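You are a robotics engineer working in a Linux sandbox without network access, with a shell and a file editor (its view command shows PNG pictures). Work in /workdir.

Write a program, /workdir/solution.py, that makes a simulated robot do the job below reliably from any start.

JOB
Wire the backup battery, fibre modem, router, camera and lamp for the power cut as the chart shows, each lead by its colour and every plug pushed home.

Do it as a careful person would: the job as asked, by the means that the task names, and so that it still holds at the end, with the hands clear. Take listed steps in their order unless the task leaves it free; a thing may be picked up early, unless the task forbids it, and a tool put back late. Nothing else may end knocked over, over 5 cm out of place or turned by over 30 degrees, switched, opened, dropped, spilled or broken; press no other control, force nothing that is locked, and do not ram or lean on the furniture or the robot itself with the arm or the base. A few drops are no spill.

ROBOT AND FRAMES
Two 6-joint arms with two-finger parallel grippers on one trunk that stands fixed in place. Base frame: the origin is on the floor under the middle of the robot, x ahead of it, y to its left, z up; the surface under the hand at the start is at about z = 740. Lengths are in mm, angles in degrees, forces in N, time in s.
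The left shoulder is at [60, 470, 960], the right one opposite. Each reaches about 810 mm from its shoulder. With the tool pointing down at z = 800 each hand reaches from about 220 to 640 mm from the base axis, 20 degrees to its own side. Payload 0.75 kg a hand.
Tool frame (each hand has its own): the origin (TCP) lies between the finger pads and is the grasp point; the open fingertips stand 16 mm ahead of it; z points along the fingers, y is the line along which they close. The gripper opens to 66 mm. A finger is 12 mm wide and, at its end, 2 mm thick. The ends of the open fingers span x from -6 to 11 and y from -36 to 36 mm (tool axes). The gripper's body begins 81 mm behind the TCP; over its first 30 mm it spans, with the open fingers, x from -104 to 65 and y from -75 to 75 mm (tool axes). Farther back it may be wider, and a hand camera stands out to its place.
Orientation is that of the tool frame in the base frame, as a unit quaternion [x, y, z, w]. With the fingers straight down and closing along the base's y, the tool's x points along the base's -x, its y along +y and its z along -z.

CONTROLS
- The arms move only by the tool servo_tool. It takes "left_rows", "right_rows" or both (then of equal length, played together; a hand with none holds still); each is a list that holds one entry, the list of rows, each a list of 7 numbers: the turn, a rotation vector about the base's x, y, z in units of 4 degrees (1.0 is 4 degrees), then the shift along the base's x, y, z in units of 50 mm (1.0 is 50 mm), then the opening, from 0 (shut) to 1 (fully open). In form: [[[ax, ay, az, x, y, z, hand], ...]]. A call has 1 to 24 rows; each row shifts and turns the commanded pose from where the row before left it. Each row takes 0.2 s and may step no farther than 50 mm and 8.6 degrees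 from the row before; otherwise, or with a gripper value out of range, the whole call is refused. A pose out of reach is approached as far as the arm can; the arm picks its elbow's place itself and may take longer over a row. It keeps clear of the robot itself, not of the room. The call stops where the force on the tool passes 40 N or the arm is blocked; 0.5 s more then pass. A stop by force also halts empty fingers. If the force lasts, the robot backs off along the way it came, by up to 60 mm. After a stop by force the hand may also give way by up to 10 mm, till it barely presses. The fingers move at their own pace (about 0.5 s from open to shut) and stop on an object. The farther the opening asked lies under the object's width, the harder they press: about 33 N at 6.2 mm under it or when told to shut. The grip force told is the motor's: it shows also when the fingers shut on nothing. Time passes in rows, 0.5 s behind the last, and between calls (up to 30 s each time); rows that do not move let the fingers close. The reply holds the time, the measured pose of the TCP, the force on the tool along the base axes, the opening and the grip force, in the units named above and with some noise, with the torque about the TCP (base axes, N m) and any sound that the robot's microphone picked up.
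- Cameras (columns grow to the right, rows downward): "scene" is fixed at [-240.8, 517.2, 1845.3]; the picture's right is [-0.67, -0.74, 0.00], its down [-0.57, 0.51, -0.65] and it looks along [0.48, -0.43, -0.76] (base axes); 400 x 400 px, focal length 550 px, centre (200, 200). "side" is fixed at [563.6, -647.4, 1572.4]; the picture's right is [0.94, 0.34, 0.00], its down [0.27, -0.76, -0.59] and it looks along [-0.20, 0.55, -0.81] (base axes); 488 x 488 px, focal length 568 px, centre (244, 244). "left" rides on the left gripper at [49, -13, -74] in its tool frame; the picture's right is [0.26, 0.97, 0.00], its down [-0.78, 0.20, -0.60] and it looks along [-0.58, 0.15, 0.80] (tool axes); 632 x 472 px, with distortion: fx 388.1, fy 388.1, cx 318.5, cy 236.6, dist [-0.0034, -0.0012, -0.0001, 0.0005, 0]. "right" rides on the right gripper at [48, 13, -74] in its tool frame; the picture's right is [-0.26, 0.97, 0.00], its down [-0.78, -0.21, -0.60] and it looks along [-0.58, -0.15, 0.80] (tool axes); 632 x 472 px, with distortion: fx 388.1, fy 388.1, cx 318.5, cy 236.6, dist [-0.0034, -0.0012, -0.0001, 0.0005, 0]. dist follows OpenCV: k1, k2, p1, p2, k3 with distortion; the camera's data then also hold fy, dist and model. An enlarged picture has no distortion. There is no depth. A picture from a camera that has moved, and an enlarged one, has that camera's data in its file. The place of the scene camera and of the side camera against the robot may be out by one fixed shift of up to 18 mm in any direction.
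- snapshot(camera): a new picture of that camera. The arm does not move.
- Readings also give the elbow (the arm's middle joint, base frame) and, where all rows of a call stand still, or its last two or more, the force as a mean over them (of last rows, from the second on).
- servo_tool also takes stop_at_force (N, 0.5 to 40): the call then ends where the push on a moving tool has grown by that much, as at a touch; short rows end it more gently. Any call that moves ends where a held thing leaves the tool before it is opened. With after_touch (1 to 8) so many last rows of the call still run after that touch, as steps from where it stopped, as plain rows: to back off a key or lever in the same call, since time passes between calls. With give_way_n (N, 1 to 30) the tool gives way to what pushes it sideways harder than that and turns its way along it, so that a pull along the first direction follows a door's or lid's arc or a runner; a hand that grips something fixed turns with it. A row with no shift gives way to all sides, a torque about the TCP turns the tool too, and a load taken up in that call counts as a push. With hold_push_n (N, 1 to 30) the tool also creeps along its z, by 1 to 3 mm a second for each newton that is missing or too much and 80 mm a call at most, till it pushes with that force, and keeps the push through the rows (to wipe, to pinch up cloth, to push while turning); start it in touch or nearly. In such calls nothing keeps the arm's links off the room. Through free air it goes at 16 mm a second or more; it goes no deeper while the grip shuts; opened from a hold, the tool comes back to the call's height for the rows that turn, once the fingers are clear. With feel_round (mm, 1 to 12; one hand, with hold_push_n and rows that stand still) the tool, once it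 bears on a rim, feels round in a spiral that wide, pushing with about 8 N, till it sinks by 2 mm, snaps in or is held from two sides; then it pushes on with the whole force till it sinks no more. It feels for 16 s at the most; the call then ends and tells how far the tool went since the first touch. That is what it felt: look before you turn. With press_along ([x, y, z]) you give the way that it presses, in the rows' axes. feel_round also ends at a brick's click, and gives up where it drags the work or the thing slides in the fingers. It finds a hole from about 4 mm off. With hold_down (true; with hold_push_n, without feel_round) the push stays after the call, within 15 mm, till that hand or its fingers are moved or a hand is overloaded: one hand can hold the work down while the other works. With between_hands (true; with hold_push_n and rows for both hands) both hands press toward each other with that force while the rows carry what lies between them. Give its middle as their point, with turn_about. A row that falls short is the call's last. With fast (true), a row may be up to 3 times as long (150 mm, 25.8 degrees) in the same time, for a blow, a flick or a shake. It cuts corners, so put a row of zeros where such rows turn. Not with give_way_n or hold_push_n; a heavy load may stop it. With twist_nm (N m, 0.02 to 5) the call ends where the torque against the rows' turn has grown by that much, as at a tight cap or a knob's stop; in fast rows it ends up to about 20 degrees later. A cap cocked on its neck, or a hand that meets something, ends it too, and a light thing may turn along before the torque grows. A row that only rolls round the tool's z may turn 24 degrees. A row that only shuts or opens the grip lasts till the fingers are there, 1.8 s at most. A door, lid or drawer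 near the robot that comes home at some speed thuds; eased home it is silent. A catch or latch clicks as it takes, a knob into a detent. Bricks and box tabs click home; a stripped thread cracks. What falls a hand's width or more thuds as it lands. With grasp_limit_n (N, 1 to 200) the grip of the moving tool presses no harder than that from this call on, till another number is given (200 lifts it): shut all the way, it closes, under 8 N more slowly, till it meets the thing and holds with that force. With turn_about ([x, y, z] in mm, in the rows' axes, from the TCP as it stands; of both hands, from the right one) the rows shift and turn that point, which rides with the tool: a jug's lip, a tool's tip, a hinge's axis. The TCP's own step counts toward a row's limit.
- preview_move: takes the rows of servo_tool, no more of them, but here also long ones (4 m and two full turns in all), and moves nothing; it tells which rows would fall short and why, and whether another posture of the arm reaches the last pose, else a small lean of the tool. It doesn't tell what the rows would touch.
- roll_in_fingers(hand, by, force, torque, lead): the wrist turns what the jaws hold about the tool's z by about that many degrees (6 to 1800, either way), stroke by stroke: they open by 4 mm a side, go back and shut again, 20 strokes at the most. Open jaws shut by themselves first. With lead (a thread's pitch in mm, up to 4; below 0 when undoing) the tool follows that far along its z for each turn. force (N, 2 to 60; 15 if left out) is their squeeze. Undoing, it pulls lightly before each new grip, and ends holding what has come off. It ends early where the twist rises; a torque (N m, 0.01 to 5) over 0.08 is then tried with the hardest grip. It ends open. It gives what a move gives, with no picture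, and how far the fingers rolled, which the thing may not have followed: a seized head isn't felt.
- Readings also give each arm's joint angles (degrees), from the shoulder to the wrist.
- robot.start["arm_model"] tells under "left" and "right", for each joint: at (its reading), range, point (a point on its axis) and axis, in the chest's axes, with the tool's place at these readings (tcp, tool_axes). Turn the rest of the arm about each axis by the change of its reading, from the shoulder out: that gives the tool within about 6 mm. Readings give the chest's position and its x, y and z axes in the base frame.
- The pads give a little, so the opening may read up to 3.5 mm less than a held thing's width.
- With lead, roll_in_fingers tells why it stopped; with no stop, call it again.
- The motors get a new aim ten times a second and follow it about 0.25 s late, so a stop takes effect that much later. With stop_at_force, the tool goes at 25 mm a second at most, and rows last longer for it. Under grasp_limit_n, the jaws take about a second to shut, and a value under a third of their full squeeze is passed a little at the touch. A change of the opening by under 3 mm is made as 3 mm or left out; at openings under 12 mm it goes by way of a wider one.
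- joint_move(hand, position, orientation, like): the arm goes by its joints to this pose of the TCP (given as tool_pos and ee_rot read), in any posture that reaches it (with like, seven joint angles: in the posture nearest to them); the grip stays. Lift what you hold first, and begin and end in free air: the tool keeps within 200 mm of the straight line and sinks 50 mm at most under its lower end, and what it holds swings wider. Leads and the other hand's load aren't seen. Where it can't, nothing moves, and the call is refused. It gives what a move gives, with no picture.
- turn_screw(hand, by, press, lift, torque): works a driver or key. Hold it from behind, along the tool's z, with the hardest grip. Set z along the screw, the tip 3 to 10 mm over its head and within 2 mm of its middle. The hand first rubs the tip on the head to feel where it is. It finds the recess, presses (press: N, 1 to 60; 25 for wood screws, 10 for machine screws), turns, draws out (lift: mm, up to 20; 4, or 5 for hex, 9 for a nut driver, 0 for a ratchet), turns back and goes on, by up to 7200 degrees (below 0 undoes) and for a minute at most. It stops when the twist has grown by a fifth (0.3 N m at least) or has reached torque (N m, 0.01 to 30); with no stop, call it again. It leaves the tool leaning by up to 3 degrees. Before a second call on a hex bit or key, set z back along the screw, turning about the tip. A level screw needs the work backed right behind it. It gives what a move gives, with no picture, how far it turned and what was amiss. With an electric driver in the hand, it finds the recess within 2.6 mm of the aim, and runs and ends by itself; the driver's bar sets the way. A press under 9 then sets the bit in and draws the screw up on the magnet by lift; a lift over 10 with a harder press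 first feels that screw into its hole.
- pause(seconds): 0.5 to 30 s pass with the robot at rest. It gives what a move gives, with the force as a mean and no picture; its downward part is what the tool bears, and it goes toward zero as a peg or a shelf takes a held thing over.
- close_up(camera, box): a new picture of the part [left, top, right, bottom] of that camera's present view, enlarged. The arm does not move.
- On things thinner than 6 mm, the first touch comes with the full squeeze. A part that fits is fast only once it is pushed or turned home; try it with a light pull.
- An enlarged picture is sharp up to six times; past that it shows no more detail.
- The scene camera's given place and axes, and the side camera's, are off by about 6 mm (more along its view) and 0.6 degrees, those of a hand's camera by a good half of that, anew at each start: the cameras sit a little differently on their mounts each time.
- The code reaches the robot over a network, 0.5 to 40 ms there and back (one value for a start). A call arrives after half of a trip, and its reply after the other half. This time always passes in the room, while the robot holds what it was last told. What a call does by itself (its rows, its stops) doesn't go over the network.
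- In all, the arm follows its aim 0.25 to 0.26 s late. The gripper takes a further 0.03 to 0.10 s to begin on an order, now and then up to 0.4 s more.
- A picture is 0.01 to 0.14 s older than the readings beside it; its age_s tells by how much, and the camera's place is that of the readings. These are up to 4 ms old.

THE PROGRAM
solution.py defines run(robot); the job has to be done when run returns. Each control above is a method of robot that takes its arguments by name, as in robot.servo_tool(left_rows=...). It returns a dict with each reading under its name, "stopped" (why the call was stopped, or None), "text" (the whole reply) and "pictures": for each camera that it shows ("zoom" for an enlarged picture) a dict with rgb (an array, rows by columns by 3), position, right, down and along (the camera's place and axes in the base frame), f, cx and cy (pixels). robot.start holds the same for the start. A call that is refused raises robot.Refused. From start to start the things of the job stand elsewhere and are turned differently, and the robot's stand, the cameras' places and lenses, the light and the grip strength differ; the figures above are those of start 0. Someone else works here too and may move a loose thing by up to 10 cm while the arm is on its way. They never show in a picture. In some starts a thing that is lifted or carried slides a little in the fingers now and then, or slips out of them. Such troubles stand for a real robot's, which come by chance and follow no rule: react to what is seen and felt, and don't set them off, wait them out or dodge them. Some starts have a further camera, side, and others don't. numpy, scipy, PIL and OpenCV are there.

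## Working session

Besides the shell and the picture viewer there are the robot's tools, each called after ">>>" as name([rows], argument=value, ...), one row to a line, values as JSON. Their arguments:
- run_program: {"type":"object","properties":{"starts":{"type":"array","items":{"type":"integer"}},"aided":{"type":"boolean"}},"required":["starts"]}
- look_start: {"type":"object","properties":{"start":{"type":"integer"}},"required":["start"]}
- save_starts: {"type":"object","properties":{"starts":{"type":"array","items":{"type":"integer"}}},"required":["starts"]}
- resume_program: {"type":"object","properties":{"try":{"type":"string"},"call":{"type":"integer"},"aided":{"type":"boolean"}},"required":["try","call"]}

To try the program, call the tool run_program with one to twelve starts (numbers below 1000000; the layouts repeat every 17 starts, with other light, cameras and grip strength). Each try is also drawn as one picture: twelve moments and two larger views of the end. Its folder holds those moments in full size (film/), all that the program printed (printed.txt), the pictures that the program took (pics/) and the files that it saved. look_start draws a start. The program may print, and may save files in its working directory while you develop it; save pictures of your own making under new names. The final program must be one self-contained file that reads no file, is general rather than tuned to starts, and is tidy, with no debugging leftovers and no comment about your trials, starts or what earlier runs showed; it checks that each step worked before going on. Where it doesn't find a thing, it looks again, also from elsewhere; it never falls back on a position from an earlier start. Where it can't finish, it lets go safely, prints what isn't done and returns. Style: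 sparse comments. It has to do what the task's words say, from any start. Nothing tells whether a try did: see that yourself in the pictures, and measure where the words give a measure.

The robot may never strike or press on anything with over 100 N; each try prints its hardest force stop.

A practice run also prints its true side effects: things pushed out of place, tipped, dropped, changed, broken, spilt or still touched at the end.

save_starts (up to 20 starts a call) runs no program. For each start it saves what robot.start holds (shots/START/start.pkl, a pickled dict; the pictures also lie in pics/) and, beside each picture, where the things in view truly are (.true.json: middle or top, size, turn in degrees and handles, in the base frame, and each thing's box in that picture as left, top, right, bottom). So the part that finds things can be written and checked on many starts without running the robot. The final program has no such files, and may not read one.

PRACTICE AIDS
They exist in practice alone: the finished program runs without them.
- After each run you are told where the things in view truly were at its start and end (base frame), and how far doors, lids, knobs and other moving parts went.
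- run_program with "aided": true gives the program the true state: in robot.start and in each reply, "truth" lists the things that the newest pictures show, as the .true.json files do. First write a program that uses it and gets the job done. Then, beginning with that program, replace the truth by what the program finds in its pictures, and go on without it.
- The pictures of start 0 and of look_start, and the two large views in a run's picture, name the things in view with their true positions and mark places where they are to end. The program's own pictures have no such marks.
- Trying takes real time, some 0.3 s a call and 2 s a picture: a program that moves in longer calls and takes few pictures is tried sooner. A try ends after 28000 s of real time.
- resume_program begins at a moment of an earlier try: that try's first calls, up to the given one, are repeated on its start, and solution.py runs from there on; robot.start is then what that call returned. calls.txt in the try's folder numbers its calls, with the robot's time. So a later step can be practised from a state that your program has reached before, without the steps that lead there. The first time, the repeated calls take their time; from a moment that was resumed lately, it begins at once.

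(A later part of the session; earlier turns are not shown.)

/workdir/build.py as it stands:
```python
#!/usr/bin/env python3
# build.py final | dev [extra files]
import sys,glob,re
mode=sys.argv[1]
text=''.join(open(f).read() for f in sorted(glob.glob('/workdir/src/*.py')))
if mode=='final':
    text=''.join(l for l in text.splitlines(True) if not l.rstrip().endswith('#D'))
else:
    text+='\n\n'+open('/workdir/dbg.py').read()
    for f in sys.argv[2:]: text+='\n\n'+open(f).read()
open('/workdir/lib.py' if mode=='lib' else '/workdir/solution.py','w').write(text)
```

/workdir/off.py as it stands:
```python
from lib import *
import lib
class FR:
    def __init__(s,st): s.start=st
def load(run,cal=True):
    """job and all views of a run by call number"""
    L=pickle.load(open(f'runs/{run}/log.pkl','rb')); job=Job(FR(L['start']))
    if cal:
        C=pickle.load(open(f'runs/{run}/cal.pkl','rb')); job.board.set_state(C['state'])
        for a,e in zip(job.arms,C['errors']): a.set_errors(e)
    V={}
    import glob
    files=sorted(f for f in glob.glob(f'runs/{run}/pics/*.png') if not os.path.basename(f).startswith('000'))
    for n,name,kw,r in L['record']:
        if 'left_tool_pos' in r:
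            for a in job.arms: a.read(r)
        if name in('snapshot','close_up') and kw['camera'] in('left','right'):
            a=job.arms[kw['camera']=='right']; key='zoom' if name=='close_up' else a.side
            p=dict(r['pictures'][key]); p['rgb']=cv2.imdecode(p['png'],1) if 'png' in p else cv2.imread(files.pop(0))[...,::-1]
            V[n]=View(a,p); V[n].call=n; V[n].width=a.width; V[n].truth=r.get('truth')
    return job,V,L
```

View /workdir/v/a.png

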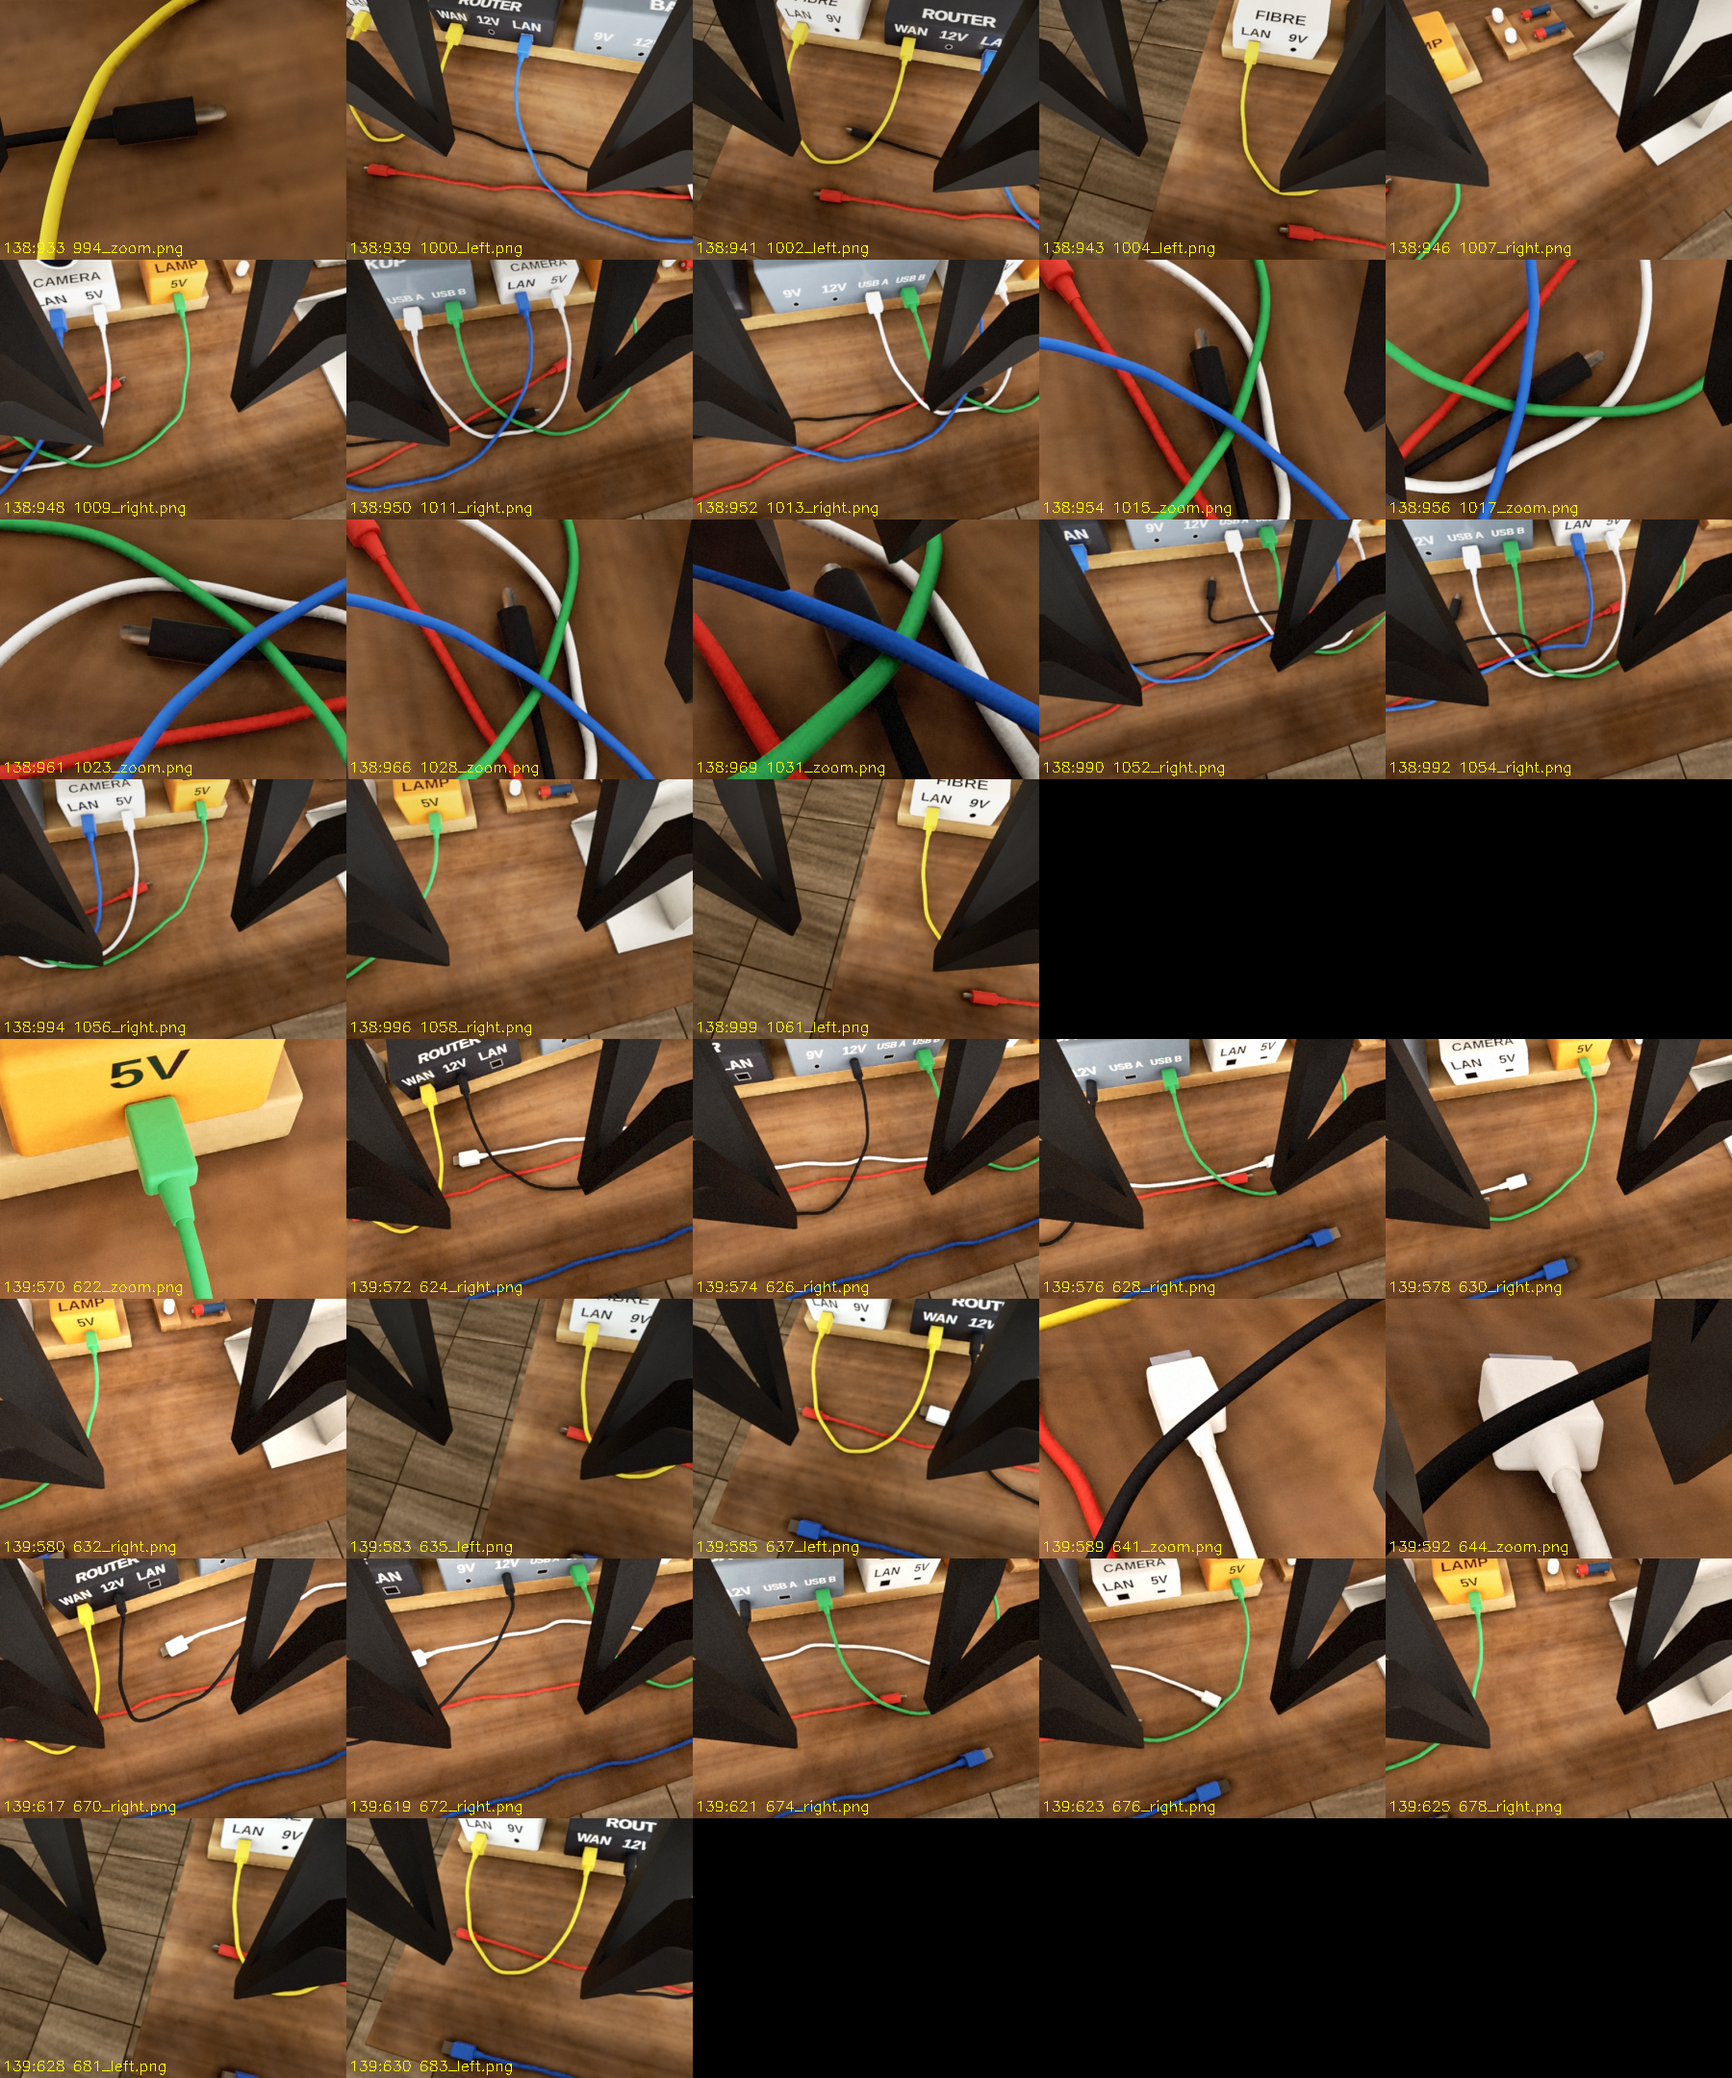

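```bash
cd /workdir && grep -n "#D" src/g_job.py | cut -c1-200; sed -n 1,60p runs/074_start114/dbg.txt | cut -c1-200; grep -l "passed its limit" runs/*/dbg.txt | wc -l; grep -h "held up.*passed its limit" runs/0[5-7]*/dbg.txt | cut -c1-120 | wc -l;  grep "held up.*passed its limit" runs/0[5-7]*/dbg.txt | cut -c1-170
```

```text
48:                if back or up or growth < .25 * empty: print('   detour', back, up, growth, round(ends[0][1]), round(ends[1][1]))  #D
104:        print('rms', np.sqrt(np.mean(self.board.fit.fun[:-52] ** 2)) * .5, len(self.board.sightings), self.board.state)  #D
149:        show_map(self)  #D
182:        print('PLAN', self.robot.calls, self.plan.socket, round(self.plan.cost), self.plan.arm.side, tuple(self.plan.hold), self.plan.spot and self.board.pose.local(self.plan.spot.p), *([self.boar
183:        if abs(plug.roll) > ASKEW: print('   ROLL', round(plug.roll), plan.release and round(plan.release.roll))  #D
211:            print('   eased', arm.force)  #D
213:        print('   at grasp', tool.local(arm.tool()(FINGERTIP)) - FINGERTIP, np.degrees(turn_between(tool.R, arm.tool().R)))  #D
216:        print('   grip', arm.width, width)  #D
228:        print('   plug at', self.board.pose.local(plug.pose.p), 'in hand', in_hand.p)  #D
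234:            print('   DRAWN')  #D
248:                print('   dangle', np.round(point), round(yaw), pitch, (dx, dy, turned, raised))  #D
314:        print('   held', round(held.score, 2), in_hand.local(view.tool.local(held.pose.p)), np.degrees(turn_between(np.eye(3), in_hand.R.T @ view.tool.R.T @ held.pose.R)))  #D
319:        print('   socket', None if place is None else mouth.local(place), arm.width)  #D
330:            print('   settled', error, mouth.local(arm.tool()(tip)), np.degrees(turn_between(home.R, arm.tool().R)))  #D
354:        print('   push', force, mouth.local(arm.tool()(tip)), np.degrees(turn_between(mouth.R, (arm.tool() @ in_hand).R)), arm.force, arm.width)  #D
385:            checkpoint(self, plan=plan, mouth=mouth, in_hand=in_hand)  #D
429:                print('TROUBLE', self.robot.calls, end=' ')  #D
439:            print('   share', shares[-1])  #D
447:        print('   gap', plug and -self.board.mouth(socket).local(plug.pose.p)[0], socket.device, socket.label, plug and round(plug.pose.yaw - self.board.pose.yaw))  #D
455:                print('   STRAIGHTEN')  #D
462:            print('PLAN', self.robot.calls, self.plan.socket, round(self.plan.cost), self.plan.arm.side, tuple(self.plan.hold), 'UNPLUG', self.board.pose.local(self.plan.spot.p), self.board.pose.l
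478:        checkpoint(self)  #D
519:                print('TROUBLE', self.robot.calls, end=' ')  #D
520:                if not isinstance(trouble, Trouble): print('CRASH', __import__('traceback').format_exc())  #D
543:    pickle.dump(dict(state=job.board.state, errors=[a.errors for a in job.arms]), open('cal.pkl', 'wb'))  #D
find left ROUTER 0.8641952276229858 [529.98 162.85 788.57] -4.5
rms 0.1845756069409766 53 [532.78   5.3  738.02  -0.26   0.07   0.12   0.11   0.08  -0.17  -0.14]
find right ROUTER 0.4597220718860626 [591.2  -54.53 829.65] 0.0
find right BACKUP 0.6810603737831116 [537.97 -23.25 775.22] -4.5
rms 0.19813375662267257 112 [534.71   6.43 739.74  -0.05   0.01   0.02  -0.04  -0.11  -0.03   0.16]
CHECKPOINT 84
   lead yellow 0 [(0.83, 'network', -66.0, 375.0, 96), (0.69, 'network', -30.0, -12.0, -78)]
   fit 86 v1 yellow network 0.79 [-1.03 -1.15  0.65 -1.54 -0.15 -1.5 ] 0
   fit 86 v1 yellow network 0.82 [ 0.97 -0.41  0.89 -1.32 -0.02 -1.5 ] 0
PLAN 86 Socket(device='FIBRE', label='LAN', y=23, kind='network', colour='yellow') 5 left (12, 10, 0, 0.7, 0, 6) [-180.  -30.    6.] [-200.  360.    6.] LAY
   fit 89 v1 yellow network 0.99 [-1.93 -0.14  1.63  2.16 -2.96 -0.08] -1
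   fit 89 v2 yellow network 0.78 [ 0.19  0.11 -0.55 -0.15 -0.09 -0.11] -1
   at grasp [0.17 0.33 0.25] [-0.22 -0.5   0.16]
   grip 12.9 14
   plug at [-65.7  376.65   6.37] in hand [-9.11 -0.   13.04]
   dangle [-140.  376.  170.] 63 20 (0, 0, 0, 0)
   dangle [-140.  376.  255.] 18 45 (0, 0, 0, 0)
   dangle [-140.  376.  395.] -18 60 (0, 0, 0, 0)
   dangle [-200.  360.  396.] -90 70 (0, 0, 0, 0)
   dangle [-199.  339.  341.] -90 70 (0, 0, 0, 0)
   dangle [-194.  239.  303.] -90 55 (0, 0, 0, 0)
   dangle [-189.  146.  234.] -90 40 (0, 0, 0, 0)
   dangle [-186.   77.  144.] -90 22 (0, 0, 0, 0)
CHECKPOINT 131
   lead yellow 0 [(0.91, 'network', -205.0, 358.0, 96), (0.88, 'network', -178.0, -30.0, -90)]
   fit 134 v1 yellow network 0.80 [-0.16 -0.37  0.79 -2.4  -0.48 -1.37] 0
PLAN 134 Socket(device='FIBRE', label='LAN', y=23, kind='network', colour='yellow') 4 left (12, 25, 0, 0.7, 0, 6) None
   fit 137 v1 yellow network 0.97 [-1.78  0.23  0.64  2.28 -2.45 -0.17] -2
   fit 137 v2 yellow network 0.78 [ 0.32  0.23 -0.7  -0.18 -2.33 -1.22] -2
   at grasp [-0.17  0.5  -0.53] [-0.38 -0.26 -0.43]
   grip 12.7 14
   plug at [-204.56  360.65    6.66] in hand [-8.62 -0.   18.46]
   fit 151 v1 yellow network 0.99 [-0.56 -0.06  0.19 -0.   -0.13  0.02] 0
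   held 0.99 [-0.56 -0.06  0.22] [-0.   -0.13  0.02]
   socket [ 0.   -0.06  0.05] 12.9
CHECKPOINT 151
   settled 0.4861478706801921 [-2.67  0.12 -0.47] [-0.2   0.33 -0.05]
   push 3 [ 3.74 -0.18  0.04] [ 0.2   0.05 -0.09] [-1.6  0.1  0.9] 12.7
   push 5 [ 3.85 -0.18  0.04] [ 0.2   0.01 -0.11] [-7.  -0.2  0.4] 12.7
   push 7 [ 4.1  -0.21  0.08] [ 0.08  0.11 -0.2 ] [-11.6   1.9  -1.3] 12.7
   push 9 [ 8.26 -0.11  0.36] [-0.05 -0.5  -0.6 ] [-1.9 -1.1 -6. ] 12.7
   push 12 [10.34 -0.24 -0.04] [ 0.15 -0.42 -0.58] [-11.    0.   -4.3] 12.7
  NOTE 168 307.1 None ['heard: snap']
   push 14 [13.14 -0.11 -0.07] [ 0.2  -0.46 -0.67] [-12.2   0.9  -4.6] 12.7
   push 0 [13.04 -0.39 -0.14] [-0.2  -0.06 -0.27] [-2.4  0.7 -2.1] 12.7
   fit 173 v1 yellow network 0.79 [ 0.18  0.05  0.05 -0.26  0.41 -0.87] 0
   gap -0.1756449621632229 FIBRE LAN -1
CHECKPOINT 188
   lead yellow 0 [(0.87, 'network', -183.0, 53.0, -96)]
   fit 191 v1 yellow network 0.80 [-0.12 -0.66  0.93 -1.67 -0.2  -2.15] 0
PLAN 191 Socket(device='ROUTER', label='WAN', y=46, kind='network', colour='yellow') 2 left (12, 25, 0, 0.7, 0, 6) None
   fit 194 v1 yellow network 0.88 [-1.26  0.05 -0.07  1.26 -2.28  0.03] -2
   fit 194 v2 yellow network 0.77 [ 0.44  0.25 -1.08 -0.49 -0.64 -0.05] -2
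   at grasp [-0.01  0.04 -0.37] [ 0.56 -0.17 -0.35]
   grip 12.7 14
   plug at [-184.1    51.33    6.03] in hand [-7.95  0.   17.78]
   fit 208 v1 yellow network 0.93 [-0.52 -0.12  0.42  0.03 -2.14 -0.99] 0
   held 0.93 [-0.53 -0.32  0.85] [ 0.03 -2.14 -0.99]
   socket [-0.   -0.17  0.05] 12.7
CHECKPOINT 208
63
5
runs/067_start79/dbg.txt:TROUBLE 809 the left arm was held up: stopped in row 1 (left hand): the force on the tool passed its limit at 40 N (the readings are from after t
runs/067_start83/dbg.txt:TROUBLE 956 the right arm was held up: stopped in row 1 (right hand): the force on the tool passed its limit at 40 N (the readings are from after
runs/068_start79/dbg.txt:TROUBLE 486 the right arm was held up: stopped in row 1 (right hand): the force on the tool passed its limit at 51 N (the readings are from after
runs/071_start95/dbg.txt:TROUBLE 89 the right arm was held up: stopped in row 11 (right hand): the force on the tool passed its limit at 41 N (the readings are from after
runs/072_start113/dbg.txt:TROUBLE 1465 the right arm was held up: stopped in row 1 (right hand): the force on the tool passed its limit at 47 N (the readings are from aft
```

```bash
cd /workdir && cat t80.py; grep -h "stop_at_force" -r exp/*.py src_old*/*.py | head -5; cat ed.py
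```

```text
from off import *
import sys
class R:
    start=None; calls=0
run,ck,call=sys.argv[1],int(sys.argv[2]),int(sys.argv[3])
job,_=restore(R(),run,ck); B=job.board.pose
L=pickle.load(open(f'runs/{run}/log.pkl','rb'))
moves=[m for m in L['log'] if m[0]=='move' and call-3<=m[1]<=call+1]
arms={a.side:a for a in job.arms}
for _,n,side,cmd,q,sag,f,w in moves:
    a=arms[side]; t=a.tool(q)
    print(n,side,'tcp',t.p.round(1),'board',B.local(t(FINGERTIP)).round(1),'q',np.degrees(q).round(1),'cmd-q',np.degrees(cmd-q).round(1),'F',f,'w',w,'clear',round(clearance(job.board,t,w),1))
rec={n:(name,kw,r) for n,name,kw,r in L['record']}
name,kw,r=rec[call]; side=[k for k in kw if k.endswith('_rows')][0][:-5]; a=arms[side]
print(r['text'][:900])
prev=[m for m in moves if m[1]<call and m[2]==side][-1]
P=a.chain(prev[3])[0]; q=prev[3].copy()
for k,row in enumerate(kw[side+'_rows'][0]):
    row=np.array(row); P=Pose(P.p+row[3:6]*50, Rotation.from_rotvec(np.radians(row[:3]*4)).as_matrix()@P.R)
    for _ in range(8):
        T,J=a.chain(q); q=q+np.linalg.lstsq(J,np.r_[P.p-T.p,turn_between(T.R,P.R)])[0]
    t=a.tool(q-prev[5]); print(k+1,B.local(t(FINGERTIP)).round(),np.degrees(q).round(),round(row[6]*66),round(clearance(job.board,t,row[6]*66),1))
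                        ('1 stop', lambda s: [(s, 0, 0), Z], dict(stop_at_force=20)), ('.1x8', lambda s: [(s * .1, 0, 0)] * 8, {}), ('5', lambda s: [(s * 5, 0, 0), Z], {}), ('1 nozero', lambda s: [(s, 0, 0)], {})):
def sub(f,a,b):
    t=open(f).read(); assert t.count(a)==1,(f,a,t.count(a)); open(f,'w').write(t.replace(a,b))
def cut(f,a,b,new):
    t=open(f).read(); i=t.index(a); j=t.index(b,i) if b else len(t); open(f,'w').write(t[:i]+new+t[j:])
A,B,C,D,E,F,G=[f'/workdir/src/{n}.py' for n in 'a_base b_arm c_board d_space e_table f_plan g_job'.split()]
```

```bash
cd /workdir && ./build.py lib && cat > t90.py <<'EOF'
import pickle,glob,numpy as np,re,gc
out=[]
for d in sorted(glob.glob('runs/07[124]_*')):
    L=pickle.load(open(d+'/log.pkl','rb')); rec=[(n,name,kw,{k:v for k,v in r.items() if k!='pictures'}) for n,name,kw,r in L['record']]; del L; gc.collect()
    for i,(n,name,kw,r) in enumerate(rec):
        if name!='pause': continue
        side=[k for k in rec[i-1][2] if k.endswith('_rows')][0][:-5]
        j=i
        while rec[j][3][side+'_tool_pos'][2]>830: j-=1
        seq=[(rec[k][3][side+'_tool_pos'][2]-740,np.array(rec[k][3][side+'_wrist_force'])) for k in range(j-1,min(j+4,i))]
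        out.append((d[5:],rec[j][0],seq))
pickle.dump(out,open('v/lifts.pkl','wb'))
print(len(out))
np.set_printoptions(precision=0,suppress=True)
for d,n,seq in out[:12]: print(d,n,' '.join(f'{z:.0f}:{f}' for z,f in seq))
g=[(max(np.linalg.norm(b[1]-a[1]) for a,b in zip(seq[1:],seq[2:4])),max(a[1][2]-b[1][2] for a,b in zip(seq[1:],seq[2:4])),d,n,seq) for d,n,seq in out if len(seq)>2]
print(np.percentile([x[0] for x in g],[50,90,99,100]),np.percentile([x[1] for x in g],[50,90,99,100]))
for x in sorted(g,key=lambda x:-x[0])[:10]: print(round(x[0]),round(x[1]),x[2],x[3],' '.join(f'{z:.0f}:{f}' for z,f in x[4]))
EOF
python3 t90.py
```

```text
204
071_start100 95 20:[-9. -9.  3.] 76:[ 0.  0. -5.] 196:[ 0. -0. -4.] 336:[ 8. 10.  2.] 469:[ 1.  1. -4.]
071_start100 365 21:[1. 2. 4.] 79:[-0. -1. -4.] 196:[ 1. -1. -4.] 419:[ 1. -1. -5.] 560:[-2.  2. -5.]
071_start100 539 22:[-2.  2. 12.] 75:[-1. -0. -6.] 199:[ 9.  9. -6.] 338:[ 3.  7. -1.] 477:[-2.  1. -4.]
071_start100 724 21:[2. 1. 5.] 81:[-1.  0. -6.] 199:[ 0. -1. -5.] 380:[ 0. -1. -4.] 525:[-3.  0. -7.]
071_start100 771 23:[-2.  3. 10.] 76:[ 0. -0. -6.] 195:[ 5.  4. -2.] 366:[-1.  3. -4.] 438:[-1.  4. -5.]
071_start100 933 23:[-2. -5.  3.] 75:[ 4.  7. -5.] 190:[-1.  1. -5.] 460:[-1. -1. -5.] 601:[ -7. -11.  -5.]
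071_start101 242 15:[-3.  2. 12.] 75:[ 0. -1. -6.] 191:[ 6.  2. -1.] 325:[4. 1. 1.] 470:[-3.  4. -4.]
071_start101 289 23:[3. 0. 4.] 82:[-0. -0. -4.] 191:[ 6.  3. -1.] 320:[5. 3. 2.] 476:[-0.  2. -3.]
071_start101 458 16:[ 3. -3.  4.] 74:[ 4. -3. -5.] 191:[ 7. -7. -2.] 284:[ 6. -9. -1.] 436:[ 3. -7.  2.]
071_start101 619 18:[-4. -2.  2.] 78:[-0. -1. -5.] 191:[ 7.  3. -2.] 420:[ 0.  2. -4.] 568:[-3.  4. -6.]
071_start101 786 21:[ 6.  7. -5.] 81:[ 1. -1. -5.] 193:[-5. -6. -2.] 364:[ 0.  2. -4.] 510:[-8. -6. -6.]
071_start101 995 15:[-1.  4.  9.] 71:[ 0. -1. -5.] 184:[ 4.  4. -2.] 446:[-2.  2. -5.] 586:[-3.  3. -6.]
[ 8. 13. 29. 36.] [-0.  3.  5. 11.]
36 0 072_start103 566 16:[ -5. -12.   3.] 63:[ 1. -0. -5.] 194:[ -9. -17.  -1.] 310:[ 6. 15. -0.] 466:[-1. -1. -4.]
32 3 072_start107 436 18:[ -7. -11.   7.] 62:[ 7. 11. -6.] 190:[-10. -16.  -0.] 346:[ 1.  2. -3.] 504:[-10. -12.  -4.]
29 3 071_start90 445 18:[-3. -8.  6.] 64:[ 6.  9. -4.] 188:[ -9. -16.  -1.] 346:[ 0.  2. -4.] 503:[-10. -14.  -4.]
25 1 071_start95 396 22:[ 6. 10. -4.] 74:[ 1.  2. -5.] 196:[ -7. -10.   0.] 316:[ 8. 11. -1.] 464:[ 0.  2. -3.]
25 -2 072_start103 403 15:[ 6.  8. -5.] 74:[ 0.  0. -5.] 180:[ -7. -11.  -1.] 298:[ 8. 10.  1.] 437:[-1.  0. -4.]
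25 1 074_start120 554 16:[-2. -4.  2.] 64:[-0.  0. -4.] 201:[-5. -6.  1.] 323:[ 8. 15. -1.] 465:[-3. -4. -2.]
25 2 072_start109 372 28:[ -7. -10.   3.] 75:[ 1.  2. -5.] 202:[-7. -9.  0.] 322:[ 7. 11. -1.] 475:[ 0.  1. -3.]
25 -2 074_start120 389 15:[ 6.  9. -3.] 70:[-1. -0. -5.] 186:[ -7. -10.  -1.] 296:[8. 9. 1.] 438:[ 0.  1. -5.]
21 7 074_start121 634 20:[-2.  2.  5.] 76:[ 1. -1. -6.] 188:[ 15. -11. -13.] 465:[ 0.  0. -3.] 603:[-1. -1. -3.]
21 11 072_start104 583 18:[-3. -1.  6.] 73:[ 1. -1. -5.] 186:[ 15. -10. -16.] 466:[ 1. -1. -4.] 603:[-1. -1. -4.]
```

```bash
cd /workdir && cmp solution.py runs/075_start126/solution.py && cmp solution.py runs/076_start142/solution.py && echo "same file as tested" && grep -nE "open\(|pickle|imwrite|#D|truth" solution.py; cat runs/07[56]_*/printed.txt | cut -c1-95 | sed -E 's/row [0-9]+//; s/left arm|right arm/arm/; s/\((left|right) hand\)//' | sort | uniq -c | sort -rn
```

```text
same file as tested
      7 the arm was held up: out of reach
      6 no loose plug can be taken
      3 there is no room to take the black plug
      2 the fingers did not shut on the sides of the white plug
      2 the arm was held up: stopped in  : the force on the tool passed its limi
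      1 the yellow plug has slipped
      1 the right wrist would have to swing round
      1 the fingers did not shut on the sides of the red plug
      1 the fingers did not shut on the sides of the green plug
      1 the fingers did not shut on the sides of the blue plug
      1 the arm was held up: stopped in  : the held thing left the tool; the comma
      1 the arm was held up: stopped in  : the held thing left the tool; the com
```

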